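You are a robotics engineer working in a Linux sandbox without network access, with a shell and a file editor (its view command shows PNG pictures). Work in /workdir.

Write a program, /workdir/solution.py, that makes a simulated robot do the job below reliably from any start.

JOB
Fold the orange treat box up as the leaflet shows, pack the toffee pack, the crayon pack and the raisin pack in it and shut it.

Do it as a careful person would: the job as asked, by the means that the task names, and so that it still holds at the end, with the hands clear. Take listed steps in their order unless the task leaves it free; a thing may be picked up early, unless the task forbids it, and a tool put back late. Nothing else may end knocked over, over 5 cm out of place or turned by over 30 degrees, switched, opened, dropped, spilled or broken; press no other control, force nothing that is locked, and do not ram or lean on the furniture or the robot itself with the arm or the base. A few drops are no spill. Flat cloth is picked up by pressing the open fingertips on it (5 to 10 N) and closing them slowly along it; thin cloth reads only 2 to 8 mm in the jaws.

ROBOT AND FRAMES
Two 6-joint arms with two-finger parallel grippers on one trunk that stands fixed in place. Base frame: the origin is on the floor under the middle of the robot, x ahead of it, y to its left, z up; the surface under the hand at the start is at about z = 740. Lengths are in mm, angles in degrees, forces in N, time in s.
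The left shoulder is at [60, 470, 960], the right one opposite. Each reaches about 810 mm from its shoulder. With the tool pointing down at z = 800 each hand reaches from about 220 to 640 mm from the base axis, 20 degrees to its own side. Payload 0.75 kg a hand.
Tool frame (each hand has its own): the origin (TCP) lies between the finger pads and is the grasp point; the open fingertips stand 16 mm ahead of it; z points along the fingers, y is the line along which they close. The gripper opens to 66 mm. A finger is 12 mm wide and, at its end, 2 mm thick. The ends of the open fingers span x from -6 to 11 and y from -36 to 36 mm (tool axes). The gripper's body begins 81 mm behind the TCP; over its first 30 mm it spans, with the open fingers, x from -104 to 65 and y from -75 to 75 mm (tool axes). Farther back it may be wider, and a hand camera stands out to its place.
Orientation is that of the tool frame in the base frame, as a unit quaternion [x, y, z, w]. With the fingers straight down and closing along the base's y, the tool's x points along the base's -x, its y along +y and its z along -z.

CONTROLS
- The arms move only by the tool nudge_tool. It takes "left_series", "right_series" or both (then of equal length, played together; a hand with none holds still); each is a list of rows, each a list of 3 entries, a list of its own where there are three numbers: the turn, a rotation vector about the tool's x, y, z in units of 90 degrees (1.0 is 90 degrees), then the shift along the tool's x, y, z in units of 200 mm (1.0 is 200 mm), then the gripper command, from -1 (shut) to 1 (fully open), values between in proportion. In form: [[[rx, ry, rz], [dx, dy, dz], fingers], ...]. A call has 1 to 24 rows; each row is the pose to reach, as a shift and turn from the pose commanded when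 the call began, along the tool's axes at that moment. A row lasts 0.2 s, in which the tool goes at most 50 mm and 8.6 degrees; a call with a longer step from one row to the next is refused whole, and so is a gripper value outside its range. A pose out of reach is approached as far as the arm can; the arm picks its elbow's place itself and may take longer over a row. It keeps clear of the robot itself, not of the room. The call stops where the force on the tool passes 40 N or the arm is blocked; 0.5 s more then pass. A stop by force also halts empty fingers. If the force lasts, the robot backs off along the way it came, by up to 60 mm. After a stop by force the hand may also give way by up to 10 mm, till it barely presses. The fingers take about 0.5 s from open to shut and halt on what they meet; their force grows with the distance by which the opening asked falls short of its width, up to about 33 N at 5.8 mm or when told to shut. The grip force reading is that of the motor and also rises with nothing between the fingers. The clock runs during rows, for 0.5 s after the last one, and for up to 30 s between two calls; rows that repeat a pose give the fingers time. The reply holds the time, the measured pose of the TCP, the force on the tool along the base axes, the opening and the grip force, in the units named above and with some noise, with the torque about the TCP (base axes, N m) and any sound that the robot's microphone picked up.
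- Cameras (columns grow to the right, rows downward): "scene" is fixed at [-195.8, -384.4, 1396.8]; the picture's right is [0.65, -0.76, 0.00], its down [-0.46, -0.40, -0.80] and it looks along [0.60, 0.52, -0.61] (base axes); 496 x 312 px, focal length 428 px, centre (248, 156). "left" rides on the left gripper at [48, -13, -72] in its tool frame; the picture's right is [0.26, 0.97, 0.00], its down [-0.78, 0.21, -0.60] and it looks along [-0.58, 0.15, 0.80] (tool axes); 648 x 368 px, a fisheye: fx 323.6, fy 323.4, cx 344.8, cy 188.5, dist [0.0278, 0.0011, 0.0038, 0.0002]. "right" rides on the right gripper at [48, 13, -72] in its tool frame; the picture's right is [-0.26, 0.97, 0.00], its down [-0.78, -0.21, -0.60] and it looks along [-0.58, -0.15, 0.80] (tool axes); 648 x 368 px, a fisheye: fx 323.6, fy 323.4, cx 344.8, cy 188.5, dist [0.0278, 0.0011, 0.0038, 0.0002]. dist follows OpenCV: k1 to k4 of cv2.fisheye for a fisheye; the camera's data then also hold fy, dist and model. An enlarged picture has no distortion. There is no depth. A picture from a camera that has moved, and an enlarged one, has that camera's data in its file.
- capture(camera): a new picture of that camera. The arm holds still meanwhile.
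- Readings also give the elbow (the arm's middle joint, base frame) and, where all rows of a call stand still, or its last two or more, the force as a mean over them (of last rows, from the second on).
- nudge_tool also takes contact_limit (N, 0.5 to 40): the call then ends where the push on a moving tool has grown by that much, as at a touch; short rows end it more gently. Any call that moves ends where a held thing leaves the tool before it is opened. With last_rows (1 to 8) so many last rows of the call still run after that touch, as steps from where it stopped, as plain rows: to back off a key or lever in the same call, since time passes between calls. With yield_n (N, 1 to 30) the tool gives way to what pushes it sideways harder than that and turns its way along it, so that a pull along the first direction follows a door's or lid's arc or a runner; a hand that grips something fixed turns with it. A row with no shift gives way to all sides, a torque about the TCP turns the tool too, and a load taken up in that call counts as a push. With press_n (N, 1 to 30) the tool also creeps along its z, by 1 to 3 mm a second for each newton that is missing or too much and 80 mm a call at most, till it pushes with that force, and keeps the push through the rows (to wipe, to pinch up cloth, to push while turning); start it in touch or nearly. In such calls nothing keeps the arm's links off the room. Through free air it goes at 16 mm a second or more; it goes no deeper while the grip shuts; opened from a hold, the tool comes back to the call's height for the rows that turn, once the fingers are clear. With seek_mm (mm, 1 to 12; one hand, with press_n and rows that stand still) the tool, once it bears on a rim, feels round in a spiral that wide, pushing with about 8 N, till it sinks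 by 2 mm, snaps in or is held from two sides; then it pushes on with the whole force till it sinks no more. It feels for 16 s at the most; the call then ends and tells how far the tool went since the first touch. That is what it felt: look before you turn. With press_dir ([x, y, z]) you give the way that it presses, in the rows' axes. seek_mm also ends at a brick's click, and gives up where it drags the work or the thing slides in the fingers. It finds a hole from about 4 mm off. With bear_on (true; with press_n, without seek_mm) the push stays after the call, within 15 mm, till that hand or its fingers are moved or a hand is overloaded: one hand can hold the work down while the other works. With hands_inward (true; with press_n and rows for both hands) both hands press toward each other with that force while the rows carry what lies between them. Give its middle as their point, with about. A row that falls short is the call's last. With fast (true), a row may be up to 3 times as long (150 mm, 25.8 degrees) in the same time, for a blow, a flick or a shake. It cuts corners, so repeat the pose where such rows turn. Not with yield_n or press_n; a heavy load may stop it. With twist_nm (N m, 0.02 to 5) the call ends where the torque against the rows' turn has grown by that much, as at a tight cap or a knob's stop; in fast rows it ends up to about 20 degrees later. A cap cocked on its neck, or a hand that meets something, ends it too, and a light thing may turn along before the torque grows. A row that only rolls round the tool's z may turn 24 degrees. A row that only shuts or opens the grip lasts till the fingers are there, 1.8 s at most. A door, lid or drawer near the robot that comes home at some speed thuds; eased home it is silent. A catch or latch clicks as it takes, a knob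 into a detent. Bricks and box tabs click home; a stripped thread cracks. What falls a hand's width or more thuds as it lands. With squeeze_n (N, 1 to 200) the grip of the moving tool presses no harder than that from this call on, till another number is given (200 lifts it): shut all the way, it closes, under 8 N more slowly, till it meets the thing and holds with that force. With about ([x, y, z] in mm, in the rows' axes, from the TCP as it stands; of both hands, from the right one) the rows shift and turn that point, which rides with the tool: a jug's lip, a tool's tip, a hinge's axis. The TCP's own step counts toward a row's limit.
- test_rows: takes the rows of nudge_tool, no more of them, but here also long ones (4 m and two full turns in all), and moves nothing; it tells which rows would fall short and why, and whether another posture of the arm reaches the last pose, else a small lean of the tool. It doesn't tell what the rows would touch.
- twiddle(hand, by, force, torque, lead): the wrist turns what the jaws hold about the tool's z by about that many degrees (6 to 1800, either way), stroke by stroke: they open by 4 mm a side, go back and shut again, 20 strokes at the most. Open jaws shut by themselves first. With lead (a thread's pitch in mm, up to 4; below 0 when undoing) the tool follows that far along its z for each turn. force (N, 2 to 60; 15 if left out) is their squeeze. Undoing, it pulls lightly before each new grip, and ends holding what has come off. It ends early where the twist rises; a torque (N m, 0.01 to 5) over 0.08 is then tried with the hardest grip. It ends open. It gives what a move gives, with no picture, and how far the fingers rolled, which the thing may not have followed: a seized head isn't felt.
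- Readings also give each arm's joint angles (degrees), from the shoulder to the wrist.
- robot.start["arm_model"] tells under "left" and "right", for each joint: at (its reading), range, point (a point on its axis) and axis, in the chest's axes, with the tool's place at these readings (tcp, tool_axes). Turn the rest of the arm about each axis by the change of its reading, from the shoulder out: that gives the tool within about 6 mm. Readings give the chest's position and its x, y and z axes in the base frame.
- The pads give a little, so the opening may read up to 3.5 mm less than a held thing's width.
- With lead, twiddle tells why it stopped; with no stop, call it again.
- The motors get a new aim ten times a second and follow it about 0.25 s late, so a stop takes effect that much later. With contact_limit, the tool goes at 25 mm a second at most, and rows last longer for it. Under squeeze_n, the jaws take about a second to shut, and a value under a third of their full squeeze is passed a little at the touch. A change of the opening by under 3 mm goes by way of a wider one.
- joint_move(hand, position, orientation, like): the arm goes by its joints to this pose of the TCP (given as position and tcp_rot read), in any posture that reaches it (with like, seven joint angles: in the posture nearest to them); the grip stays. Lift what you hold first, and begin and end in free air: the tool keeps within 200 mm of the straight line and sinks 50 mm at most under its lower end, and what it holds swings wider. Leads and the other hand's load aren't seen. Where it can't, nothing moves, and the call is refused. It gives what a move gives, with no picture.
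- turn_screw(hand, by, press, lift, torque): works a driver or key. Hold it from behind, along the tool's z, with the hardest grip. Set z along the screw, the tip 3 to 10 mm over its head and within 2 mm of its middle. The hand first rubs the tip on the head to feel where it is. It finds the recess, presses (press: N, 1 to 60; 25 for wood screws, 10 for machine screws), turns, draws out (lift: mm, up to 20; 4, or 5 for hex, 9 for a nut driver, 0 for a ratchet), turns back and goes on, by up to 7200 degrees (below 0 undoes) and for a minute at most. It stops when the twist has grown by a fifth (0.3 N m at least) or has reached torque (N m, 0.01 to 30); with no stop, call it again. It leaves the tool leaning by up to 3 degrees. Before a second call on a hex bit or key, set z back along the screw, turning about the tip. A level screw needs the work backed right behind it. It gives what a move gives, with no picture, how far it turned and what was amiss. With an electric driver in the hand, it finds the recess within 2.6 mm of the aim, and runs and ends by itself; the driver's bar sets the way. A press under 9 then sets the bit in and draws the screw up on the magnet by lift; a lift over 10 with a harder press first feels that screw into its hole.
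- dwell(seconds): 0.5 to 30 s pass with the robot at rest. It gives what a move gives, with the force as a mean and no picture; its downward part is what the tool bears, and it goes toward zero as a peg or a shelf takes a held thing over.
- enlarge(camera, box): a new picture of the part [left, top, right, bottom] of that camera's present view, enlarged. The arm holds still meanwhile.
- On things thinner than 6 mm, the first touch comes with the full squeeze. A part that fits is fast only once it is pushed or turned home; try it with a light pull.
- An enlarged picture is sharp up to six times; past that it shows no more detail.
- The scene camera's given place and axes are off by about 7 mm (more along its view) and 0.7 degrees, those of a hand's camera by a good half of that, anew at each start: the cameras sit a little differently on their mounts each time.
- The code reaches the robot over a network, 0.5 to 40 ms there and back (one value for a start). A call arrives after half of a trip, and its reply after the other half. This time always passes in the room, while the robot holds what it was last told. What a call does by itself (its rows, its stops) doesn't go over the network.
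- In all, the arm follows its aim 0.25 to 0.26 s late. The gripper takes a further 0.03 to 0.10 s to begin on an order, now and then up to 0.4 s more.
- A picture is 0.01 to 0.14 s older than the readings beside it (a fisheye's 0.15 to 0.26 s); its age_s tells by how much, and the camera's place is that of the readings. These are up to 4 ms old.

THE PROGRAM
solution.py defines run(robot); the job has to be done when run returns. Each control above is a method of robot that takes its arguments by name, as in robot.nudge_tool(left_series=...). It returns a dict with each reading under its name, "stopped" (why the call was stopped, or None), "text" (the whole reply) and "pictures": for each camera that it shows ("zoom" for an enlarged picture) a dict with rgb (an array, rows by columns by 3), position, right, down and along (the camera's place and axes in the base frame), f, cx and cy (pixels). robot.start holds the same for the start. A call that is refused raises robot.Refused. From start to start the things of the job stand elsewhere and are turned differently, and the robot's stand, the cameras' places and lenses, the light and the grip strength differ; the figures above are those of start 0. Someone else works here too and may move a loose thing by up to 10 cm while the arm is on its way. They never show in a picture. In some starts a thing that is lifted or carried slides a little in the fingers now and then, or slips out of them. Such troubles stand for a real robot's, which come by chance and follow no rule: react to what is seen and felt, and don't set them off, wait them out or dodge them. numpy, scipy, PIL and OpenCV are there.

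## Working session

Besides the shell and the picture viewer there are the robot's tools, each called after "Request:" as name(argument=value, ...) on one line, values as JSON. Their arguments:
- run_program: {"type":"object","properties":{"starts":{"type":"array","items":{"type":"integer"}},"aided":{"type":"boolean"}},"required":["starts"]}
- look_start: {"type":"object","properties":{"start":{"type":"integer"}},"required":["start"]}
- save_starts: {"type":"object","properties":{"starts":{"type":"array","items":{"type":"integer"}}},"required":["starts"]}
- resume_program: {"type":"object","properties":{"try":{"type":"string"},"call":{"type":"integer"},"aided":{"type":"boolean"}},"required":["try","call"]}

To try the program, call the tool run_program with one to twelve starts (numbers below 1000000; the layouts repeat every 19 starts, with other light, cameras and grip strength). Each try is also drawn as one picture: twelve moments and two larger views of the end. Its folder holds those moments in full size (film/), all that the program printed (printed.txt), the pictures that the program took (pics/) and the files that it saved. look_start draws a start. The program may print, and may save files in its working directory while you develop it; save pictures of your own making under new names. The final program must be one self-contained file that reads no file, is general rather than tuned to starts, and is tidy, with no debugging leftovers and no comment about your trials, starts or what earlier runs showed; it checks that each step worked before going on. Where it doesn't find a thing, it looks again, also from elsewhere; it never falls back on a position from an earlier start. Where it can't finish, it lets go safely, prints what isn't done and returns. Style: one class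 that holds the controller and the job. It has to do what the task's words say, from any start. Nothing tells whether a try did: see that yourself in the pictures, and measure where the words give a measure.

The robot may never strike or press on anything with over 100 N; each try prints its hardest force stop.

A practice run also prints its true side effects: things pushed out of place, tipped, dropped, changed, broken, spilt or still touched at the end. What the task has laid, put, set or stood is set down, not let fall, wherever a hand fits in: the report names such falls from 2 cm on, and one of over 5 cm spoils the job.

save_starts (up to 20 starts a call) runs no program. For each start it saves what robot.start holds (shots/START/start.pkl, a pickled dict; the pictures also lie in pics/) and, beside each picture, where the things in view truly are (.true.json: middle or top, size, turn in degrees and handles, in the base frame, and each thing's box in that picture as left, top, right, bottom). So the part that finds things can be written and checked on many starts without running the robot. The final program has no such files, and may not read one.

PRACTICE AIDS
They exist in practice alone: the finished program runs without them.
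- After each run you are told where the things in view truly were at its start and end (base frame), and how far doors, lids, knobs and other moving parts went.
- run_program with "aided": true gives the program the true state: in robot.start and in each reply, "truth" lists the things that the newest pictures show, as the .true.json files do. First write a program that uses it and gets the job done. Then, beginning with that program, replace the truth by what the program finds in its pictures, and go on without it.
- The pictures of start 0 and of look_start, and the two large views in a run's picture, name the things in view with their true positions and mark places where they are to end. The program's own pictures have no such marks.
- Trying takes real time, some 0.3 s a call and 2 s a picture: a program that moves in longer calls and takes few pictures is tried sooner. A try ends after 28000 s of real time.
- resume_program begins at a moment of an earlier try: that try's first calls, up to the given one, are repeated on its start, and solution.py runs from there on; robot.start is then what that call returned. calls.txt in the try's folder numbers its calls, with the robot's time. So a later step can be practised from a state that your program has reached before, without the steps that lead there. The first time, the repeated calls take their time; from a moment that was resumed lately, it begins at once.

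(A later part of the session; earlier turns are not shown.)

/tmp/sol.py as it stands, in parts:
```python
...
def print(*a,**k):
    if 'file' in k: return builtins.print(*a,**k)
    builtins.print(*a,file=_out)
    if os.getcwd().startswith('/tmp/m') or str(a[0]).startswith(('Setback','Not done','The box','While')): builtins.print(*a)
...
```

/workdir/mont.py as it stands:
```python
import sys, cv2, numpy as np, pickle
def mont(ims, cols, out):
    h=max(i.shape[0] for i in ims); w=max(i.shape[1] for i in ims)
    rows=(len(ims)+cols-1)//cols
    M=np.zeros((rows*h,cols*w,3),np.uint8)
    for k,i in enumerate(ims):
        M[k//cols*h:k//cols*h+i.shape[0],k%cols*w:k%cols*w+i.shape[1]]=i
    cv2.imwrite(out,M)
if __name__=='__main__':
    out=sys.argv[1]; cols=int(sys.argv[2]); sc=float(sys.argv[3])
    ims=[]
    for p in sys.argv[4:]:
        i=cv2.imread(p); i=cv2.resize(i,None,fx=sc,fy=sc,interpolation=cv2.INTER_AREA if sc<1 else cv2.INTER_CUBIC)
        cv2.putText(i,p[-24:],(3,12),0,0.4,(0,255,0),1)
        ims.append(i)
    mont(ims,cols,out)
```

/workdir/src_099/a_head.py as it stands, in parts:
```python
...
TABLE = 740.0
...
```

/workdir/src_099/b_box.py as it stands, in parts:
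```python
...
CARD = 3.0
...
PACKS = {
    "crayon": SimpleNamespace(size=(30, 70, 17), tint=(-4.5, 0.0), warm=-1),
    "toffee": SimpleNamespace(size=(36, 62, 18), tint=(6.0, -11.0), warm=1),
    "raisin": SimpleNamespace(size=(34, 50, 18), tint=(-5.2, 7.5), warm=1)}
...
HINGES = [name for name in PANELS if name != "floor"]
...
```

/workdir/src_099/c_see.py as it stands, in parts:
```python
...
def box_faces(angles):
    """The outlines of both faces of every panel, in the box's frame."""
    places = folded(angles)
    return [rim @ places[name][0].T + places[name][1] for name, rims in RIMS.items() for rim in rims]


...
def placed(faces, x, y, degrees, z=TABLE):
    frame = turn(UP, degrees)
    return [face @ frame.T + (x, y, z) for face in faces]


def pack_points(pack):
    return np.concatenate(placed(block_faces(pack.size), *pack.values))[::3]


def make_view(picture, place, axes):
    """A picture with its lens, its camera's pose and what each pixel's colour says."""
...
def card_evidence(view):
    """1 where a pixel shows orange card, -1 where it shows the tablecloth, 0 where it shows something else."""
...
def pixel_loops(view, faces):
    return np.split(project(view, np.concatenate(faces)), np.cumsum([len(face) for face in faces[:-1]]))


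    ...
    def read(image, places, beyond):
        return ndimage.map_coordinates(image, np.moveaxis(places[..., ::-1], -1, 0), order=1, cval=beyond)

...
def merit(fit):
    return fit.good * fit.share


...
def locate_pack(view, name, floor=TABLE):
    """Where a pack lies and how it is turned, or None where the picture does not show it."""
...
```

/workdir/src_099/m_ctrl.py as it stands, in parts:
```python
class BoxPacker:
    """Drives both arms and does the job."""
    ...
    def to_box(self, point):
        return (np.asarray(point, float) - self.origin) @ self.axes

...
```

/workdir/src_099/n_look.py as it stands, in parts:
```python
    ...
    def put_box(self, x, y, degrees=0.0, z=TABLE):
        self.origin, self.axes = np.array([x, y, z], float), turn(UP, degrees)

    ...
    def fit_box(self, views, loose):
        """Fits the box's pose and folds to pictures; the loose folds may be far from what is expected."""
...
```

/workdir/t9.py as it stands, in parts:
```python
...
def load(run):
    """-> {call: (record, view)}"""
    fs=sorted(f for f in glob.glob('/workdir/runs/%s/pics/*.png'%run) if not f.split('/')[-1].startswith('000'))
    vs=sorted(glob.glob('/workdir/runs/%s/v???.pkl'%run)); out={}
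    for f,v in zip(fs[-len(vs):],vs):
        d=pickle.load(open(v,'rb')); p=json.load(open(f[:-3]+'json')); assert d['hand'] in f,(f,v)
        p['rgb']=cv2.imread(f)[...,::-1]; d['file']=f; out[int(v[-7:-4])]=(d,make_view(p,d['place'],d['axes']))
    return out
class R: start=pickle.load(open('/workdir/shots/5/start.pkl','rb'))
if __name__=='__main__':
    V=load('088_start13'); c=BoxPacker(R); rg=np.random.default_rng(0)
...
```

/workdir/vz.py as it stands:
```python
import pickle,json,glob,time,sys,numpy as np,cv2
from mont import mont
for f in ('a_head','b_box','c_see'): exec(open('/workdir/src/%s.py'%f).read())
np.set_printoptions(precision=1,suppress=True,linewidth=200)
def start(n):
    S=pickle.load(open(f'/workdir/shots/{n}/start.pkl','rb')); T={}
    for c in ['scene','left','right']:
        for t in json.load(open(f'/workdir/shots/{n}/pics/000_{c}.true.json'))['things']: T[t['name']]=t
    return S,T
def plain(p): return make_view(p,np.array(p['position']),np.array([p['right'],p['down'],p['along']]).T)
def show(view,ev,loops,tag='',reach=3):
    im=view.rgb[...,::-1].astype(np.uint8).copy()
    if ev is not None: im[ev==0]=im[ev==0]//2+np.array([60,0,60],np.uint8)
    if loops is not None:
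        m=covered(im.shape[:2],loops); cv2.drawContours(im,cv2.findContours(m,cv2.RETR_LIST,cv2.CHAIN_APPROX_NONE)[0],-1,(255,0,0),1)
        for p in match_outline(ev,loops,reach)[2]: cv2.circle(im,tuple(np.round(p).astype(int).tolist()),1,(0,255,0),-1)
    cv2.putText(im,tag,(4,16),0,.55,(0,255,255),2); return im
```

```bash
cd /workdir && ls runs/099_start1000 runs/092_start119 | grep -v -E '^[vfm][0-9]{3}' | head -30; for r in runs/099_start10*; do echo $r $(ls $r/pics/*.png | tail -5 | xargs -n1 basename | tr '\n' ' '); cat $r/printed.txt | head -8; done
```

```text
runs/092_start119:
calibrate.pkl
calls.txt
fill.pkl
film
film.png
fold_ears.pkl
fold_sides.pkl
fold_tuck.pkl
fold_wings.pkl
lay_out.pkl
log.txt
out.txt
pics
printed.txt
raise_walls.pkl
shut.pkl
solution.py

runs/099_start1000:
calls.txt
film
film.png
pics
printed.txt
solution.py
runs/099_start1000 561_left.png 563_left.png 584_left.png 593_left.png 644_left.png
Setback while laying it out: the crayon pack is not in the fingers.
Setback while folding the side walls: a move was cut short: stopped in row 10 (right hand): the force on the tool passed its limit at 40 N (the readings are from after the stop); the commanded pose is now the measured one.
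The box is folded, packed and shut.
runs/099_start1001 665_left.png 717_left.png 720_left.png 727_left.png 778_left.png
Setback while shutting the lid: the lid has sprung open.
Setback while shutting the lid: the lid has sprung open.
Setback while shutting the lid: the lid has sprung open.
Setback while shutting the lid: the lid has sprung open.
Not done: shutting the lid.
runs/099_start1002 628_left.png 632_left.png 639_left.png 690_left.png 693_left.png
Setback while shutting the lid: the lid has sprung open.
Setback while shutting the lid: the lid has sprung open.
Setback while shutting the lid: the lid has sprung open.
Setback while shutting the lid: a move was cut short: stopped in row 2 (left hand): the force on the tool passed its limit at 47 N (the readings are from after the stop); the commanded pose is now the measured one.
Not done: shutting the lid.
runs/099_start1003 515_right.png 517_right.png 519_right.png 521_right.png 523_right.png
Setback while folding the side walls: a move was cut short: stopped in row 9 (right hand): the force on the tool passed its limit at 40 N (the readings are from after the stop); the commanded pose is now the measured one.
Setback while packing: not all packs lie in the box.
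Setback while packing: the crayon pack is not to be seen.
Setback while packing: the crayon pack is not to be seen.
Setback while packing: the crayon pack is not to be seen.
Not done: packing, folding the wings, folding the tuck flap, shutting the lid.
runs/099_start1004 773_left.png 822_left.png 825_left.png 832_left.png 881_left.png
Setback while laying it out: the box does not follow the fingers.
Setback while packing: a move was cut short: stopped in row 2 (right hand): the force on the tool passed its limit at 40 N (the readings are from after the stop); the commanded pose is now the measured one.
Setback while packing: the crayon pack is not in the fingers.
Setback while shutting the lid: the lid has sprung open.
Setback while shutting the lid: the lid has sprung open.
Setback while shutting the lid: the lid has sprung open.
Setback while shutting the lid: the lid has sprung open.
Not done: shutting the lid.
runs/099_start1005 626_left.png 678_left.png 681_left.png 688_left.png 739_left.png
Setback while shutting the lid: the lid has sprung open.
Setback while shutting the lid: the lid has sprung open.
Setback while shutting the lid: the lid has sprung open.
Setback while shutting the lid: the lid has sprung open.
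Not done: shutting the lid.
runs/099_start1006 731_left.png 748_left.png 765_left.png 774_left.png 817_left.png
Setback while shutting the lid: the lid has sprung open.
Setback while shutting the lid: the lid has sprung open.
Setback while shutting the lid: the lid has sprung open.
Setback while shutting the lid: the lid has sprung open.
Not done: shutting the lid.
runs/099_start1007 768_left.png 771_left.png 789_left.png 806_left.png 814_left.png
Setback while laying it out: the box does not follow the fingers.
Setback while shutting the lid: the lid has sprung open.
Setback while shutting the lid: a move was cut short: stopped in row 2 (left hand): the force on the tool passed its limit at 46 N (the readings are from after the stop); the commanded pose is now the measured one.
Setback while shutting the lid: the lid has sprung open.
Setback while shutting the lid: the left hand cannot reach [525.  65. 830.].
Not done: shutting the lid.
runs/099_start1008 512_left.png 514_left.png 535_left.png 544_left.png 588_left.png
Setback while folding the side walls: a move was cut short: stopped in row 8 (right hand): the force on the tool passed its limit at 40 N (the readings are from after the stop); the commanded pose is now the measured one.
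While drawing back: a move was cut short: stopped in row 3 (right hand): the force on the tool passed its limit at 43 N (the readings are from after the stop); the commanded pose is now the measured one
The box is folded, packed and shut.
runs/099_start1009 500_left.png 502_left.png 523_left.png 532_left.png 576_left.png
The box is folded, packed and shut.
runs/099_start1010 539_left.png 541_left.png 562_left.png 570_left.png 621_left.png
Setback while packing: the raisin pack is not in the fingers.
The box is folded, packed and shut.
runs/099_start1011 659_left.png 667_left.png 674_left.png 692_left.png 708_left.png
Setback while laying it out: the toffee pack is not in the fingers.
Setback while folding in the ears: a move was cut short: stopped in row 2 (left hand): the force on the tool passed its limit at 42 N (the readings are from after the stop); the commanded pose is now the measured one.
Setback while shutting the lid: the lid has sprung open.
Setback while shutting the lid: the left hand cannot reach [493.  -5. 819.].
Setback while shutting the lid: the left hand cannot reach [492.  47. 930.].
Setback while shutting the lid: the left hand cannot reach [492.  47. 930.].
Not done: shutting the lid.
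```

```bash
cd /workdir && cat > t21.py <<'E'
exec(open('t9.py').read().split("if __name__")[0])
import os
for run in sorted(glob.glob('runs/09[12]_start*')):
    run=run[5:]
    try:
        fs=sorted(glob.glob('runs/%s/f???.pkl'%run))
        for fn in fs:
            f=pickle.load(open(fn,'rb'))
            if set(f['loose'])=={'lid'} :
                d=pickle.load(open(fn.replace('/f','/v'),'rb'))
                if abs(d['angles']['lid']-89)<.01: print(run,fn[-7:-4],list(d.keys()),list(f.keys()),dict(zip(HINGES,f['values'][4:].round()))['lid'])
    except Exception as e: print(run,e)
E
python3 t21.py | cut -c1-200 | sed "s/\[.*\]//" | tr '\n' ';'; python3 t21.py | head -1
```

```text
091_start12 'loose';091_start19 'loose';091_start2 'loose';091_start20 'loose';091_start22 'loose';091_start24 'loose';091_start27 'loose';091_start33 'loose';091_start35 'loose';091_start4 'loose';091_start7 'loose';092_start114 541  89.0;092_start114 'loose';092_start115 522  89.0;092_start115 'loose';092_start119 507  78.0;092_start119 567  78.0;092_start119 'loose';092_start120 525  89.0;092_start120 'loose';092_start123 559  89.0;092_start123 'loose';092_start124 527  88.0;092_start124 'loose';092_start125 539  89.0;092_start125 'loose';092_start127 529  77.0;092_start127 581  89.0;092_start127 'loose';092_start128 526  116.0;092_start128 'loose';092_start129 546  89.0;092_start129 'loose';092_start131 501  89.0;092_start131 'loose';092_start132 549  89.0;092_start132 'loose';091_start12 'loose'
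```

```bash
cd /workdir && cat > t22.py <<'E'
exec(open('t9.py').read().split("if __name__")[0])
from mont import mont
exec('def show'+open('vz.py').read().split('def show')[1])
cases=[]
for s,n,l in ((114,541,'shut'),(115,522,'shut'),(119,507,'stuck'),(119,567,'stuck'),(120,525,'shut'),(123,559,'shut'),(124,527,'shut'),(125,539,'shut'),(127,529,'stuck'),(127,581,'shut'),(128,526,'shut'),(129,546,'shut'),(131,501,'shut'),(132,549,'shut')):
    d,v=load('092_start%d'%s)[n]; cases.append((s,n,l,d,v))
print(cases[0][3].keys())
d0,v0=cases[0][3:]
for s,n,l in ((1000,644,'open'),(1001,717,'stuck'),(1001,778,'stuck'),(1002,690,'stuck'),(1004,822,'stuck'),(1004,881,'stuck'),(1005,678,'stuck'),(1005,739,'stuck'),(1006,817,'shut'),(1007,768,'stuck'),(1008,588,'shut'),(1009,576,'shut'),(1010,621,'shut')):
    f='runs/099_start%d/pics/%d_left.png'%(s,n); p=json.load(open(f[:-3]+'json')); p['rgb']=cv2.imread(f)[...,::-1]
    cases.append((s,n,l,d0,make_view(p,d0['place'],d0['axes'])))
pickle.dump(cases,open('lidcases.pkl','wb'))
E
python3 t22.py; cat dev.py | head -70
```

```text
dict_keys(['hand', 'place', 'axes', 'q', 'truth', 'pose', 'angles', 'file'])


import pickle, os, copy, sys, time, builtins
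_out=open('out.txt','w',buffering=1)
def print(*a,**k):
    if 'file' in k: return builtins.print(*a,**k)
    builtins.print(*a,file=_out)
    if os.getcwd().startswith('/tmp/m') or str(a[0]).startswith(('Setback','Not done','The box','While')): builtins.print(*a)
np.set_printoptions(precision=1, suppress=True, linewidth=220)
TN={'front wall':'front','back wall':'back','lid':'lid','tuck flap':'tuck'}
for _s in HANDS: TN.update({_s+' '+a:_s+' '+b for a,b in (('front ear',)*2,('back ear',)*2,('outer wall','outer'),('wall top','top'),('inner wall','inner'),('lid wing','wing'))})
short=lambda n:''.join(w[0] for w in n.split()) if ' ' in n else n[0].upper()
class Spy:
    def __init__(s, robot): s.r=robot; s.wall={}; s.t0=time.time(); s.n=0; s.start=robot.start; s.Refused=robot.Refused; s.truth=[]; s.T={}; s.note(robot.start)
    def note(s,r):
        if r.get('truth'):
            s.truth=r['truth']
            for t in r['truth']: s.T[t['name']]=t
    def __getattr__(s,k):
        f=getattr(s.r,k)
        def g(**kw):
            s.n+=1; t0=time.time(); r=f(**kw); s.note(r); s.wall[k]=s.wall.get(k,0)+time.time()-t0
            odd=[l for l in r['text'].split('\n') if l and not l.startswith(('t:','left_','right_','chest','taken','left joints allow','right joints allow','truth'))]
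            odd=[l for l in odd if not l.startswith('stops so far')]
            if odd and k!='enlarge': print('   !',s.n,' | '.join(odd)[:200])
            return r
        return g
class Dev(BoxPacker):
    """Logs everything; with a state file, goes on from a marked step."""
    def __init__(s, robot, state=None):
        spy=Spy(robot); s.mock=type(robot).__name__=='Mock'; s.log=open('log.txt','w',buffering=1)
        if state:
            d=pickle.load(open(state,'rb')); spy.n=d.pop('n'); s.__dict__.update(d); s.robot=spy
            if s.mock: robot.sync(s)
        else: super().__init__(spy)
        if s.mock: robot.dev=s
    def mark(s,name):
        d={k:v for k,v in s.__dict__.items() if k not in('robot','mock','log')}; d['n']=s.robot.n; d['view']=None
        d['reply']={k:v for k,v in s.reply.items() if k!='pictures'}
        pickle.dump(d,open(name+'.pkl','wb')); print('MARK',name,'call',s.robot.n,'t',s.reply['t'],'wall %.0f'%(time.time()-s.robot.t0),{k[:3]:round(v) for k,v in s.robot.wall.items()},time.strftime('%H:%M:%S'))
    def attempt(s,what,step):
        s.mark(step.__name__); return super().attempt(what,step)
    def truth_angles(s):
        return {TN[t['name'][17:]]:t['now'] for t in s.robot.truth if t['name'][17:] in TN}
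    def take_reply(s,r):
        super().take_reply(r)
    def follow(s,paths,**k):
        f=sys._getframe(1); names=[]
        while f and len(names)<2:
            n=f.f_code.co_name
            if n not in('go','move','push','approach','follow'): names.append('%s:%d'%(n,f.f_lineno) if not names else n)
            f=f.f_back
        s.where='<'.join(names)
        try: super().follow(paths,**k)
        finally:
            o='%d t%.0f %s'%(s.robot.n,s.reply['t'],s.where)
            for h in paths:
                p=s.tip(h); o+=' %s%s e%s F%s w%.1f'%(h[0].upper(),p,p-s.to_box(s.pose(h,True)[0]),np.round(s.reply[h+'_wrist_force']).astype(int),s.reply[h+'_grip_width'])
            b=[t for t in s.robot.truth if t['name']=='orange treat box']
            if b and not s.mock: b=b[0]; o+=' box%s %.0f t%s'%(s.to_box(b['centre']).round(),b['yaw']+90-s.box_pose()[2],b['tilt'])
            if not s.mock: o+=' '+' '.join('%s=%.0f'%(short(n),a) for n,a in s.truth_angles().items() if abs(a)>2.5)
            print(re.sub(r'\s+',' ',o).replace('[ ','['),file=s.log)
    def snap(s,hand):
        v=super().snap(hand); s.n_pic=s.robot.n
        if not s.mock: pickle.dump(dict(hand=hand,place=v.place,axes=v.axes,q=s.arms[hand].read,truth=s.robot.truth,pose=s.box_pose(),angles=dict(s.angles)),open('v%03d.pkl'%s.robot.n,'wb'))
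        return v
    def fit_box(s,views,loose):
        t0=time.time(); f=super().fit_box(views,loose); t0=time.time()-t0; sd=np.sqrt(np.diag(f.doubt)); T=s.truth_angles() if not s.mock else {}
        o='  look %d g%d %.2f at%s z%.0f'%(s.robot.n,f.good,f.share,f.values[:3],f.values[3]-TABLE)+(' %.0fs'%t0 if t0>2 else '')
        b=[t for t in s.robot.truth if t['name']=='orange treat box']
```

```bash
cd /workdir && cat > t23.py <<'E'
exec(open('t9.py').read().split("if __name__")[0])
from mont import mont
from multiprocessing import Pool
exec('def show'+open('vz.py').read().split('def show')[1])
cases=pickle.load(open('lidcases.pkl','rb'))
def one(case):
    s,n,l,d,v=case
    c=BoxPacker(R); o=[]; ims=[]
    for lid,tuck in ((89,88),(76,100),(45,60)):
        c.put_box(*d['pose']); c.angles=dict(d['angles']); c.angles.update(lid=lid,tuck=tuck)
        f=c.fit_box([v],set()); a=dict(zip(HINGES,f.values[4:]))
        o.append('%3.0f/%3.0f g%3d %.2f m%3.0f'%(a['lid']+a['back']-90,a['tuck'],f.good,f.share,merit(f)))
        L=pixel_loops(v,placed(box_faces(a),*f.values[:4])); 
        if not ims: p=np.concatenate(L); c0=(p.min(0)+p.max(0))/2; x,y=int(c0[0]-100),int(max(0,c0[1]-90)); ims.append(v.rgb[y:y+180,x:x+200,::-1].astype(np.uint8))
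        ims.append(show(v,card_evidence(v),L)[y:y+180,x:x+200])
    return '%d %d %-5s '%(s,n,l)+' | '.join(o),np.vstack(ims[:3])
with Pool(4) as P: res=P.map(one,cases)
for t,_ in res: print(t)
cv2.imwrite('v/a.png',np.hstack([res[k][1] for k in (0,2,8,10,14,15,22)]))
E
rm -f v/a.png; time python3 t23.py
```

```text
114 541 shut   91/ 88 g149 0.95 m141 |  83/100 g160 0.90 m144 |  47/ 60 g111 0.69 m 76
115 522 shut   91/ 88 g142 0.97 m137 |  82/100 g150 0.92 m138 |  47/ 60 g111 0.71 m 78
119 507 stuck  91/ 88 g122 0.83 m101 |  80/100 g150 0.96 m143 |  47/ 60 g108 0.72 m 77
119 567 stuck  91/ 88 g125 0.86 m108 |  79/100 g141 0.98 m138 |  47/ 60 g113 0.69 m 78
120 525 shut   91/ 88 g149 0.94 m141 |  84/100 g163 0.92 m149 |  47/ 60 g119 0.68 m 81
123 559 shut   90/ 88 g146 0.96 m140 |  82/100 g154 0.92 m142 |  46/ 60 g112 0.70 m 78
124 527 shut   86/ 88 g160 0.96 m153 |  75/100 g137 0.83 m113 |  42/ 60 g111 0.73 m 81
125 539 shut   89/ 88 g144 0.94 m136 |  81/100 g149 0.88 m131 |  46/ 60 g114 0.72 m 82
127 529 stuck  91/ 88 g132 0.86 m114 |  80/100 g160 0.96 m153 |  47/ 60 g105 0.64 m 67
127 581 shut   91/ 88 g145 0.96 m139 |  83/100 g156 0.90 m140 |  47/ 60 g107 0.68 m 73
128 526 shut   91/ 88 g152 0.92 m140 |  81/100 g143 0.83 m119 |  47/ 60 g103 0.70 m 72
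129 546 shut   91/ 88 g151 0.94 m142 |  83/100 g151 0.87 m132 |  47/ 60 g107 0.73 m 78
131 501 shut   91/ 88 g142 0.96 m136 |  83/100 g143 0.89 m127 |  47/ 60 g105 0.70 m 74
132 549 shut   91/ 88 g140 0.96 m134 |  83/100 g147 0.91 m134 |  47/ 60 g110 0.72 m 79
1000 644 open   91/ 88 g114 0.59 m 67 |  77/100 g112 0.55 m 61 |  47/ 60 g126 0.61 m 77
1001 717 stuck  94/ 88 g101 0.65 m 66 |  84/100 g126 0.70 m 89 |  49/ 60 g 93 0.60 m 56
1001 778 stuck  94/ 88 g 95 0.63 m 60 |  85/100 g115 0.62 m 71 |  49/ 60 g 94 0.54 m 50
1002 690 stuck  92/ 88 g 90 0.66 m 59 |  83/100 g118 0.69 m 81 |  48/ 60 g 97 0.58 m 57
1004 822 stuck  91/ 88 g 97 0.63 m 61 |  87/100 g 92 0.56 m 52 |  50/ 60 g 86 0.50 m 43
1004 881 stuck  92/ 88 g 97 0.56 m 54 |  88/100 g 90 0.54 m 49 |  50/ 60 g 87 0.52 m 46
1005 678 stuck  92/ 88 g 94 0.64 m 60 |  84/100 g115 0.71 m 81 |  48/ 60 g 95 0.62 m 59
1005 739 stuck  94/ 88 g 91 0.61 m 55 |  85/100 g112 0.63 m 71 |  50/ 60 g 94 0.58 m 54
1006 817 shut   91/ 88 g160 0.89 m143 |  84/100 g187 0.87 m162 |  48/ 60 g114 0.68 m 77
1007 768 stuck  88/ 88 g138 0.73 m101 |  75/100 g144 0.69 m 99 |  46/ 60 g128 0.73 m 94
1008 588 shut   89/ 88 g145 0.87 m126 |  86/100 g159 0.80 m127 |  49/ 60 g 95 0.62 m 59
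1009 576 shut   91/ 88 g123 0.75 m 92 |  87/100 g125 0.71 m 89 |  48/ 60 g 87 0.58 m 51
1010 621 shut   90/ 88 g161 0.84 m135 |  88/100 g156 0.80 m124 |  50/ 60 g 90 0.60 m 54
real	0m20.056s
user	0m37.185s
sys	0m0.374s
```

View /workdir/v/a.png

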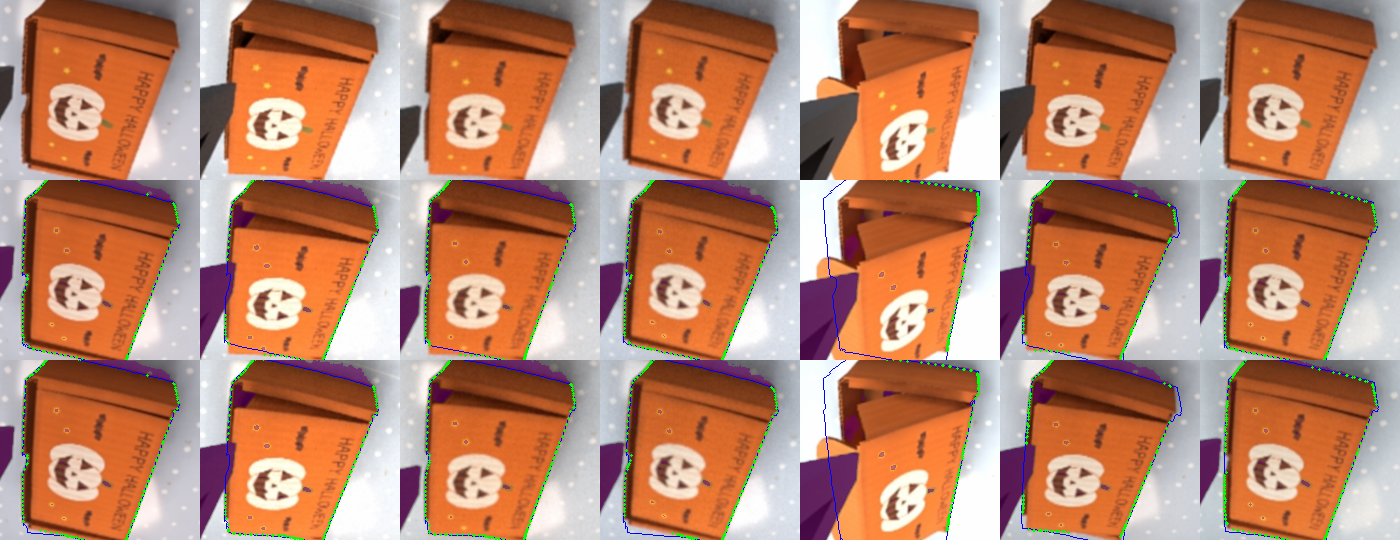

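```bash
cd /workdir && for s in 114 115 119 120 123 124 125 127 128 129 131 132; do echo "== $s"; grep -E ' shut:[0-9]+' runs/092_start$s/log.txt | grep ' L\[' | grep -v ' R\[' | awk '{k=$3; if(k!=p) print; p=k}' | tail -8 | cut -c1-75 | awk 'NR%4==3||NR%4==0'; done
```

```text
== 114
534 t986 shut:1659<attempt L[12.8 36.4 52.2] e[2.1 -1.6 3.8] F[0 1 6] w0.0 
537 t994 shut:1662<attempt L[10.6 37.6 118.7] e[-0. -0.4 -3.3] F[1 1 -2] w0
== 115
515 t963 shut:1659<attempt L[13.7 32.5 55. ] e[3. -5.5 6.6] F[1 -1 4] w0.0 
518 t971 shut:1662<attempt L[13.5 34. 127. ] e[2.9 -4. 5. ] F[-1 0 -3] w0.0
== 119
500 t927 shut:1659<attempt L[15.7 35.5 62.6] e[5.1 -2.5 14.2] F[-2 6 20] w0
503 t935 shut:1662<attempt L[13.6 42.2 123.2] e[3. 4.2 1.2] F[-1 0 -2] w0.0
560 t1025 shut:1659<attempt L[15.5 34.8 61.1] e[4.8 -3.2 12.7] F[-2 3 16] w
563 t1034 shut:1662<attempt L[11.8 38.4 122.5] e[1.1 0.4 0.5] F[0 1 -1] w0.
== 120
518 t957 shut:1659<attempt L[9.7 36. 51.6] e[-1. -2. 3.2] F[0 2 6] w0.0 box
521 t966 shut:1662<attempt L[13. 35.8 125.1] e[2.4 -2.2 3.1] F[0 0 -2] w0.0
== 123
552 t1010 shut:1659<attempt L[13.3 37.2 52.1] e[2.6 -0.8 3.7] F[-1 1 6] w0.
555 t1019 shut:1662<attempt L[13. 40.8 120.1] e[2.4 2.8 -1.9] F[1 1 -3] w0.
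== 124
520 t956 shut:1659<attempt L[10.6 37.2 52.9] e[-0. -0.8 4.5] F[2 0 4] w0.0 
523 t965 shut:1662<attempt L[10.1 37.6 122.6] e[-0.5 -0.4 0.6] F[-1 0 -2] w
== 125
532 t988 shut:1659<attempt L[12.5 37.4 52.5] e[1.9 -0.6 4.1] F[2 2 11] w0.0
535 t997 shut:1662<attempt L[14.7 38.6 123. ] e[4.1 0.6 1. ] F[0 0 -2] w0.0
== 127
522 t975 shut:1659<attempt L[12.6 30.4 66.2] e[1.9 -7.6 17.8] F[0 0 6] w0.0
525 t984 shut:1662<attempt L[14.2 31.1 137.3] e[3.6 -6.9 15.3] F[0 0 -2] w0
574 t1067 shut:1659<attempt L[9.5 37.3 51.4] e[-1.1 -0.7 3. ] F[0 1 6] w0.0
577 t1076 shut:1662<attempt L[11.6 38.8 119.5] e[1. 0.8 -2.5] F[0 0 -2] w0.
== 128
519 t963 shut:1659<attempt L[12.3 37.6 52.3] e[1.6 -0.4 3.9] F[0 1 6] w0.0 
522 t972 shut:1662<attempt L[10.5 40.2 121. ] e[-0.1 2.2 -1. ] F[0 0 -3] w0
== 129
539 t1003 shut:1659<attempt L[12.8 36.6 54.9] e[2.2 -1.4 6.5] F[1 1 5] w0.0
542 t1012 shut:1662<attempt L[14.2 35.2 126.3] e[3.6 -2.8 4.3] F[0 -1 -2] w
== 131
494 t928 shut:1659<attempt L[9.6 36.6 51.4] e[-1.1 -1.4 3. ] F[2 -1 6] w0.0
497 t936 shut:1662<attempt L[11.1 38.1 122.8] e[0.4 0.1 0.8] F[0 1 -2] w0.0
== 132
542 t1014 shut:1659<attempt L[12.8 36.3 53.2] e[2.2 -1.7 4.8] F[0 1 6] w0.0
545 t1022 shut:1662<attempt L[13. 38.6 124.6] e[2.4 0.6 2.6] F[0 0 -3] w0.0
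```

```bash
cd /workdir && ls runs/099_start1003/pics/*.png | xargs -n1 basename | tail -32 | tr '\n' ' '; echo; grep -n -E 'count_packs' runs/092_start120/log.txt | head -3; grep -E 'look (3[0-9][0-9]|4[01][0-9])' runs/092_start120/out.txt | cut -c1-60; for s in 1000 1001 1002 1004 1005 1006 1007 1008 1009 1010 1011; do echo $s $(ls runs/099_start$s/pics/*.png | xargs -n1 basename | sed 's/.png//; s/_left/L/; s/_right/R/' | awk '$0+0>280 && $0+0<520' | tr '\n' ' '); done
```

```text
406_right.png 408_right.png 410_right.png 418_left.png 427_right.png 430_right.png 440_left.png 449_right.png 451_right.png 462_left.png 471_right.png 475_left.png 478_right.png 480_right.png 482_right.png 484_right.png 486_right.png 488_right.png 493_left.png 496_right.png 498_right.png 500_right.png 502_right.png 504_right.png 506_right.png 510_left.png 513_right.png 515_right.png 517_right.png 519_right.png 521_right.png 523_right.png 
  look 300 g128 0.95 at[368.6 114.1 -4.2] z0 err[0.6 -3.9 -0
  look 323 g152 0.96 at[359.7 57.3 2.4] z0 err[0.7 -2.7 -0.6
  look 326 g159 0.90 at[361.1 56.6 2.3] z-0 err[2.1 -3.4 -0.
  look 340 g190 0.98 at[359.3 58. 2.5] z-0 err[0.3 -2. -0.5]
  look 349 g150 0.91 at[360.4 57.2 2.3] z-0 err[1.4 -3.8 -0.
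  look 359 g187 0.97 at[359.5 58. 2.5] z-0 err[0.5 -3. -0.5]
  look 368 g160 0.90 at[361.3 53.1 2.9] z-0 err[2.3 -3.9 -0.
  look 380 g201 1.00 at[360. 54.5 3.1] z0 err[1. -2.5 0.1]
  look 389 g166 0.90 at[361.7 54.8 7.3] z-0 err[2.7 -3.2 -0.
  look 392 g158 0.98 at[360.3 54.9 7.5] z-0 err[1.3 -3.1 -0.
  look 405 g138 0.87 at[374.9 -23.7 -1.1] z1 err[1.9 -5.7 -2
  look 419 g138 0.91 at[373.7 -23.9 -1.7] z-0 err[1.7 -4.9 -
1000 292R 309R 324R 352L 370L 382L 396L 420L 423R 425R 427R 437L 447R 449R 459L 468R 470R 481L 490R 493L 507R
1001 293R 331L 341L 356L 378L 381R 383R 385R 395L 405R 407R 417L 427R 429R 439L 448R 452L 464R 481R 490L 502L 518L
1002 283R 318L 333L 356L 359R 361R 363R 372L 381R 383R 394L 403R 405R 415L 425R 428L 441R 455R 465L 474L 491L 493L 514L
1004 304L 318R 338R 355R 370R 404L 419L 443L 446R 448R 451R 460L 463R 465R 467R 480L 483R 485R 487R 497L 507R 509R 517L
1005 305L 318L 340L 343R 345R 347R 358L 367R 369R 380L 389R 391R 399L 409R 412L 425R 442R 452L 463L 480L 482L 503L 510L
1006 285R 300R 335L 350L 374L 377R 380R 382R 392L 401R 403R 421R 431L 441R 443R 453L 463R 466L 476R 493R 502L 514L
1007 289L 303R 325R 342R 357R 391L 406L 430L 433R 435R 437R 448L 457R 459R 469L 479R 481R 491L 500R 504L 517R
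1008 301L 320L 332L 347L 371L 374R 376R 378R 389L 398R 400R 411L 420R 422R 432L 442R 445L 458R 475R 485L 496L 512L 514L
1009 285R 319L 334L 358L 361R 363R 365R 376L 385R 387R 398L 407R 409R 419L 429R 432L 445R 462R 472L 483L 500L 502L
1010 289R 304R 339L 354L 378L 381R 383R 385R 396L 405R 407R 418L 427R 429R 442L 445R 447R 449R 459L 468R 472L 485R 502R 511L
1011 294R 311R 326R 361L 376L 398L 401R 404R 406R 416L 425R 427R 438L 447R 449R 460L 469R 472L 485R 502R 512L
```

```bash
cd /workdir && cat > t24.py <<'E'
exec(open('t9.py').read().split("if __name__")[0])
from multiprocessing import Pool
d0,v0=load('092_start120')[349]
cases=[(1000,447),(1000,468),(1000,490),(1001,405),(1001,427),(1001,448),(1002,381),(1002,403),(1002,425),(1003,427),(1003,449),(1003,471),(1003,478),(1005,367),(1005,389),(1005,409),(1006,401),(1006,441),(1006,463),(1007,457),(1007,479),(1007,500),(1008,398),(1008,420),(1008,442),(1009,385),(1009,407),(1009,429),(1010,405),(1010,427),(1010,468),(1011,425),(1011,447),(1011,469)]
def one(case):
    s,n=case
    f='runs/099_start%d/pics/%d_right.png'%(s,n); p=json.load(open(f[:-3]+'json')); p['rgb']=cv2.imread(f)[...,::-1]
    v=make_view(p,d0['place'],d0['axes']); c=BoxPacker(R); c.put_box(*d0['pose']); c.angles=dict(d0['angles'])
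    g=c.fit_box([v],{'lid','tuck','back'}); c.put_box(*g.values[:4]); o='%d %d %.2f '%(s,n,g.share)
    for name in PACKS:
        fit=locate_pack(v,name,TABLE+CARD)
        if fit:
            q=c.to_box(fit.place)
            if abs(q[1])<90: P=c.to_box(pack_points(fit)); o+='| %s x%.0f y%.0f a%.0f e%.0f..%.0f %.2f h%d '%(name[0],q[0],q[1],fit.yaw-g.values[2],P[:,1].min(),P[:,1].max(),fit.share,fit.size[2])
    return o,p['rgb'][60:330,170:560,::-1]
with Pool(4) as P: res=P.map(one,cases)
for t,_ in res: print(t)
cv2.imwrite('v/a.png',np.vstack([np.hstack([res[k][1] for k in ks]) for ks in ((0,1,2,12),(9,10,11,5))]))
E
rm -f v/a.png; time python3 t24.py
```

```text
1000 447 0.97 | c x14 y39 a-5 e21..57 0.43 h17 
1000 468 0.95 | c x6 y37 a-0 e22..52 0.45 h17 | t x5 y-44 a3 e-63..-24 0.81 h18 
1000 490 0.98 | c x10 y57 a-14 e34..80 0.67 h17 | t x8 y-51 a9 e-74..-28 0.95 h18 | r x1 y-1 a2 e-19..17 0.86 h18 
1001 405 0.81 | c x3 y43 a1 e27..58 0.58 h17 
1001 427 0.83 | c x3 y41 a1 e26..57 0.56 h17 | t x-1 y-42 a3 e-62..-23 0.80 h18 
1001 448 0.87 | c x-5 y48 a-4 e30..65 0.43 h17 | t x-4 y-56 a-0 e-75..-38 0.85 h18 | r x1 y-7 a1 e-24..11 0.92 h18 
1002 381 0.85 | c x14 y39 a-3 e22..56 0.51 h17 
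1002 403 0.85 | c x15 y38 a-4 e21..56 0.43 h17 | t x7 y-43 a-0 e-61..-25 0.83 h18 
1002 425 0.78 | c x7 y53 a-10 e32..73 0.64 h17 | t x9 y-55 a4 e-75..-35 0.65 h18 | r x3 y-2 a1 e-19..16 0.76 h18 
1003 427 0.78 | c x-2 y43 a0 e28..58 0.53 h17 
1003 449 0.76 | c x3 y41 a1 e26..57 0.59 h17 | t x10 y-44 a2 e-63..-25 0.93 h18 
1003 471 0.77 | t x12 y-52 a8 e-74..-30 0.92 h18 | r x2 y0 a2 e-17..18 0.93 h18 
1003 478 0.80 | t x11 y-53 a7 e-75..-32 0.88 h18 | r x0 y-2 a1 e-20..15 0.86 h18 
1005 367 0.81 | c x9 y45 a1 e29..61 1.00 h17 
1005 389 0.76 | c x8 y44 a1 e28..60 1.00 h17 | t x4 y-40 a-0 e-58..-22 0.84 h18 
1005 409 0.74 | c x11 y58 a-1 e42..73 0.53 h17 | t x5 y-39 a-1 e-58..-21 0.81 h18 | r x2 y8 a0 e-9..25 0.75 h18 
1006 401 0.74 | t x6 y44 a0 e26..62 0.78 h18 
1006 441 0.67 | c x10 y-44 a-2 e-60..-27 0.61 h17 | t x4 y43 a1 e24..61 0.87 h18 
1006 463 0.77 | c x16 y-56 a7 e-74..-37 0.66 h17 | t x6 y44 a1 e26..63 0.90 h18 | r x-2 y-6 a2 e-24..12 0.70 h18 
1007 457 0.70 | c x-4 y43 a0 e28..58 0.54 h17 
1007 479 0.99 | c x3 y48 a1 e32..63 0.68 h17 | t x-0 y-43 a5 e-64..-22 0.78 h18 
1007 500 0.72 | c x10 y65 a-0 e49..80 0.79 h17 | t x3 y-45 a6 e-66..-23 0.86 h18 | r x2 y8 a0 e-9..25 0.87 h18 
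1008 398 0.89 | c x6 y41 a8 e21..61 0.60 h17 
1008 420 0.89 | c x43 y45 a5 e27..63 0.38 h17 | t x6 y-39 a2 e-59..-20 0.93 h18 
1008 442 0.85 | c x-0 y40 a7 e20..59 0.59 h17 | t x6 y-38 a2 e-57..-19 0.89 h18 | r x-1 y5 a4 e-14..23 0.63 h18 
1009 385 0.96 | c x4 y45 a-4 e28..62 0.46 h17 
1009 407 0.88 | c x-15 y46 a-4 e29..63 0.63 h17 | t x9 y-43 a-1 e-62..-25 0.81 h18 
1009 429 0.87 | c x1 y55 a-1 e40..71 0.69 h17 | t x11 y-53 a6 e-74..-32 0.65 h18 | r x5 y0 a-0 e-17..17 0.80 h18 
1010 405 0.80 | c x13 y45 a0 e30..60 0.51 h17 
1010 427 0.82 | c x11 y45 a-0 e30..60 0.61 h17 | t x3 y-42 a1 e-61..-24 0.78 h18 
1010 468 0.93 | c x6 y50 a-2 e34..67 0.84 h17 | t x4 y-44 a0 e-62..-26 0.86 h18 | r x5 y1 a0 e-16..18 0.89 h18 
1011 425 0.90 | c x7 y43 a2 e27..59 0.63 h17 
1011 447 0.67 | c x10 y48 a-0 e32..63 0.60 h17 | t x3 y-44 a6 e-65..-23 0.84 h18 
1011 469 0.89 | c x9 y58 a-0 e43..73 0.81 h17 | t x8 y-53 a2 e-72..-35 0.90 h18 | r x1 y-6 a2 e-24..12 0.83 h18 
real	0m13.232s
user	0m23.236s
sys	0m0.224s
```

View /workdir/v/a.png

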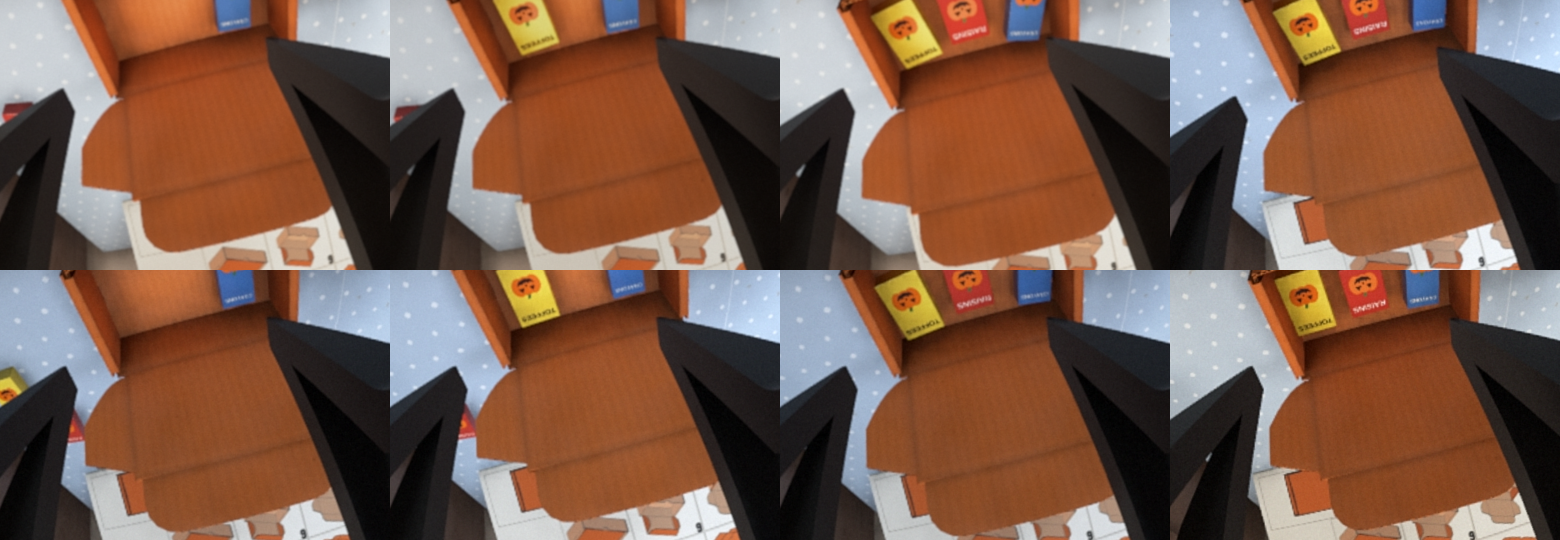

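```bash
cd /workdir && for s in 114 115 120 123 124 125 127 128 129 131 132; do grep -E 'grip:[0-9]+<take_pack' runs/092_start$s/log.txt | tail -3 | sed -E 's/.* R\[[^]]* ([-0-9.]+) ?\] e.*/\1/' | tr '\n' ' '; echo -n '| '; done; echo; for r in 093 094 095 096 097 098; do grep -E 'release_pack|put_in' runs/${r}_start119/log.txt | cut -c1-100 | head -14; echo; done 2>/dev/null | head -60
```

```text
6.8 8.7 4.9 | 16.8 17.5 17.7 | 6.7 9. 9.6 | 14.3 9.2 6.4 | 9.4 9.9 9.4 | 7.9 10.3 8.7 | 8.4 10.2 10.9 | 10.5 9.4 9.3 | 14.5 8.9 8. | 10.7 9.9 9.8 | 10.6 8.8 9.3 | 
```

```bash
cd /workdir && grep -E 'take_pack|release_pack|put_in' runs/092_start115/log.txt | tail -34 | cut -c1-92; echo; grep -E 'take_pack' runs/092_start123/log.txt | tail -22 | head -8 | cut -c1-92;  ls runs/098_start119; cat runs/098_start119/printed.txt | head
```

```text
333 t661 travel:876<take_pack R[-119.5 -207.4 143.1] e[3.8 -3.9 7.5] F[2 3 0] w65.9 box[-6. 
335 t663 travel:876<take_pack R[-70.8 -208.2 58.2] e[6.9 -3. 8.7] F[0 0 0] w54.1 box[-6. 0. 
336 t664 take_pack:1416<put_in R[-72.4 -208.5 38.9] e[5.4 -3.3 7.3] F[0 0 2] w54.1 box[-6. 0
337 t665 settle:812<take_pack R[-71.1 -205.6 39.7] e[6.6 -0.4 8.2] F[-1 -3 1] w54.1 box[-6. 
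338 t666 settle:812<take_pack R[-71.3 -205.2 39.6] e[6.4 -0. 8.1] F[-3 -2 2] w54.1 box[-6. 0
339 t667 settle:812<take_pack R[-73. -208.1 37.8] e[4.8 -2.9 6.3] F[-1 0 0] w54.1 box[-6. 0.
340 t668 take_pack:1417<put_in R[-70.6 -205.1 18.1] e[7.1 0.1 8.5] F[-1 -1 1] w54.1 box[-6. 
341 t670 grip:1088<take_pack R[-70.8 -206.4 17.5] e[7. -1.2 8. ] F[0 2 5] w35.2 box[-6. 0. 2
342 t671 take_pack:1421<put_in R[-73.3 -208.1 46.3] e[4.5 -2.9 6.7] F[1 1 -4] w35.2 box[-6. 
343 t673 carry:1430<put_in R[-8.4 -172.5 47.2] e[6.6 -2.5 7.7] F[-2 -3 1] w35.2 box[-6. 0. 2
345 t677 put_in:1486<fill R[-9.1 45. 70.2] e[0.9 1. 6.5] F[-3 -3 0] w35.2 box[-6. 0. 2.] 0 t
346 t678 settle:812<put_in R[-8.6 44.4 69.3] e[1.4 0.4 5.7] F[-1 -2 -1] w35.2 box[-6. 0. 2.]
347 t679 settle:812<put_in R[-7.9 42.6 68.4] e[2.1 -1.4 4.8] F[-2 -7 1] w35.2 box[-6. 0. 2.]
348 t680 settle:812<put_in R[-10.6 44.2 68.5] e[-0.6 0.2 4.9] F[-2 -4 0] w35.2 box[-6. 0. 2.
349 t682 release_pack:1442<put_in R[6.6 42.1 23.7] e[2.6 -1.9 7.1] F[-3 -6 2] w35.2 box[-6. 
350 t683 release_pack:1445<put_in R[5.8 43. 22.8] e[1.8 -1. 6.2] F[-1 -2 1] w41.0 box[-6. 1.
351 t686 release_pack:1447<put_in R[-22.4 22.5 119.8] e[-2.4 0.5 4.8] F[-2 -6 1] w41.0 box[-
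354 t690 travel:876<take_pack R[1.1 -222.6 141.2] e[0.8 -1.7 6.1] F[4 3 -1] w65.9 box[-7. 1.
356 t692 travel:876<take_pack R[57.3 -222.8 58.6] e[0.3 1. 9.5] F[0 0 2] w51.8 box[-7. 1. 1.
357 t693 take_pack:1416<put_in R[60.5 -223.5 40.9] e[3.5 0.4 9.8] F[-2 -1 2] w51.8 box[-7. 1
358 t694 settle:812<take_pack R[59.2 -222.1 40.2] e[2.2 1.7 9.1] F[1 0 2] w51.8 box[-7. 1. 1
359 t695 settle:812<take_pack R[58.2 -221.2 39.7] e[1.2 2.6 8.6] F[-2 -3 2] w51.8 box[-7. 1.
360 t696 settle:812<take_pack R[62.7 -222.8 40.8] e[5.8 1.1 9.7] F[-1 -1 2] w51.8 box[-7. 1.
361 t697 take_pack:1417<put_in R[58.9 -220.9 18.2] e[1.9 2.9 9.1] F[-2 -2 2] w51.8 box[-7. 1
362 t698 grip:1088<take_pack R[60.2 -222. 17.7] e[3.2 1.8 8.6] F[0 -1 2] w32.6 box[-7. 1. 1.
363 t700 take_pack:1421<put_in R[59.5 -221.8 46.6] e[2.6 2. 7.5] F[1 0 -2] w32.6 box[-7. 1. 
364 t702 carry:1430<put_in R[-12.9 -168.7 47.1] e[2.1 1.3 8.1] F[-1 -4 0] w32.6 box[-7. 1. 1
366 t705 put_in:1486<fill R[-11.2 -43.2 67.6] e[-1.2 1.8 4.2] F[-2 -5 1] w32.6 box[-7. 1. 1.
367 t706 settle:812<put_in R[-10.1 -43.8 66.2] e[-0.1 1.2 2.8] F[-1 -1 1] w32.6 box[-7. 1. 1
368 t707 settle:812<put_in R[-10.6 -46. 65.5] e[-0.6 -1. 2.1] F[0 1 1] w32.6 box[-7. 1. 1.] 
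369 t708 settle:812<put_in R[-10.1 -46.5 65.1] e[-0.1 -1.5 1.7] F[-2 -4 1] w32.6 box[-7. 1. 
370 t710 release_pack:1442<put_in R[5. -44.1 23.2] e[1. 0.9 6.8] F[-3 -6 2] w32.6 box[-6. 1.
371 t712 release_pack:1445<put_in R[4.4 -43.7 20.8] e[0.4 1.3 4.4] F[-2 -6 2] w38.7 box[-5. 
372 t714 release_pack:1447<put_in R[-20.6 -23.3 114.1] e[-0.6 -0.8 -0.9] F[2 7 0] w38.7 box[

367 t701 settle:812<take_pack R[138.9 -173.6 29.8] e[-0.4 1.3 -0.9] F[4 5 -1] w48.0 box[-5. 
368 t702 settle:812<take_pack R[138.2 -174.4 29.1] e[-1.1 0.6 -1.6] F[5 6 -2] w48.0 box[-5. 
369 t704 take_pack:1417<put_aside R[137.2 -177.2 6.4] e[-2.1 -2.2 -2.3] F[-2 -2 0] w48.0 box
370 t705 grip:1088<take_pack R[142.5 -170.3 14.3] e[3.2 4.6 5.6] F[-3 -2 -1] w29.3 box[-5. 1
371 t706 take_pack:1421<put_aside R[139.6 -173.5 37.7] e[0.3 1.5 -1.1] F[2 1 -3] w29.3 box[-
378 t719 travel:876<take_pack R[-117.8 -216.2 139.5] e[-0.4 0.2 4.2] F[0 0 -4] w66.0 box[-5.
380 t721 travel:876<take_pack R[-67.5 -227.8 50.9] e[-0.8 1.3 2.1] F[1 0 2] w48.0 box[-5. 1.
381 t722 take_pack:1416<put_in R[-67.4 -228.4 30.9] e[-0.8 0.7 0.2] F[1 0 2] w48.0 box[-5. 1
calls.txt
film
film.png
printed.txt
solution.py
start 656.7 [359.9, 96.6, 768.8] 35.4 12.8 [('orange', [358.0, 58.0, 741.0], -89.0), ('toffee', [361.0, 103.0, 756.0], -89.0), ('crayon', [360.0, 56.0, 751.0], -88.0), ('raisin', [519.0, -186.0, 749.0], -90.0)]
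a 657.8 [360.4, 98.0, 769.2] 35.7 4.3 [('orange', [358.0, 58.0, 741.0], -89.0), ('toffee', [361.0, 104.0, 757.0], -89.0), ('crayon', [360.0, 56.0, 751.0], -88.0), ('raisin', [519.0, -186.0, 749.0], -90.0)]
b 658.9 [361.0, 98.1, 769.4] 40.6 0.1 [('orange', [358.0, 62.0, 741.0], -89.0), ('toffee', [362.0, 104.0, 752.0], -88.0), ('crayon', [360.0, 52.0, 751.0], -91.0), ('raisin', [519.0, -186.0, 749.0], -90.0)]
shut 660.4 [361.5, 98.3, 769.6] 37.0 12.5 [('orange', [358.0, 62.0, 741.0], -89.0), ('toffee', [363.0, 106.0, 752.0], -88.0), ('crayon', [360.0, 52.0, 751.0], -91.0), ('raisin', [519.0, -186.0, 749.0], -90.0)]
open 661.3 [361.2, 98.3, 768.5] 41.0 0.1 [('orange', [358.0, 63.0, 741.0], -89.0), ('toffee', [363.0, 105.0, 752.0], -88.0), ('crayon', [361.0, 48.0, 751.0], -87.0), ('raisin', [519.0, -186.0, 749.0], -90.0)]
shut 663.0 [361.7, 97.4, 768.5] 37.3 13.0 [('orange', [358.0, 63.0, 741.0], -89.0), ('toffee', [364.0, 104.0, 752.0], -88.0), ('crayon', [361.0, 48.0, 751.0], -87.0), ('raisin', [519.0, -186.0, 749.0], -90.0)]
open 664.1 [361.8, 97.3, 768.3] 41.3 0.0 [('orange', [358.0, 63.0, 741.0], -89.0), ('toffee', [364.0, 104.0, 752.0], -88.0), ('crayon', [361.0, 48.0, 751.0], -87.0), ('raisin', [519.0, -186.0, 749.0], -90.0)]
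shut 665.6 [362.2, 97.1, 768.2] 37.4 12.5 [('orange', [358.0, 63.0, 741.0], -89.0), ('toffee', [364.0, 104.0, 752.0], -88.0), ('crayon', [361.0, 48.0, 751.0], -87.0), ('raisin', [519.0, -186.0, 749.0], -90.0)]
open 666.7 [362.5, 98.1, 768.2] 41.4 0.2 [('orange', [358.0, 63.0, 741.0], -89.0), ('toffee', [364.0, 104.0, 752.0], -88.0), ('crayon', [361.0, 48.0, 751.0], -87.0), ('raisin', [519.0, -186.0, 749.0], -90.0)]
```

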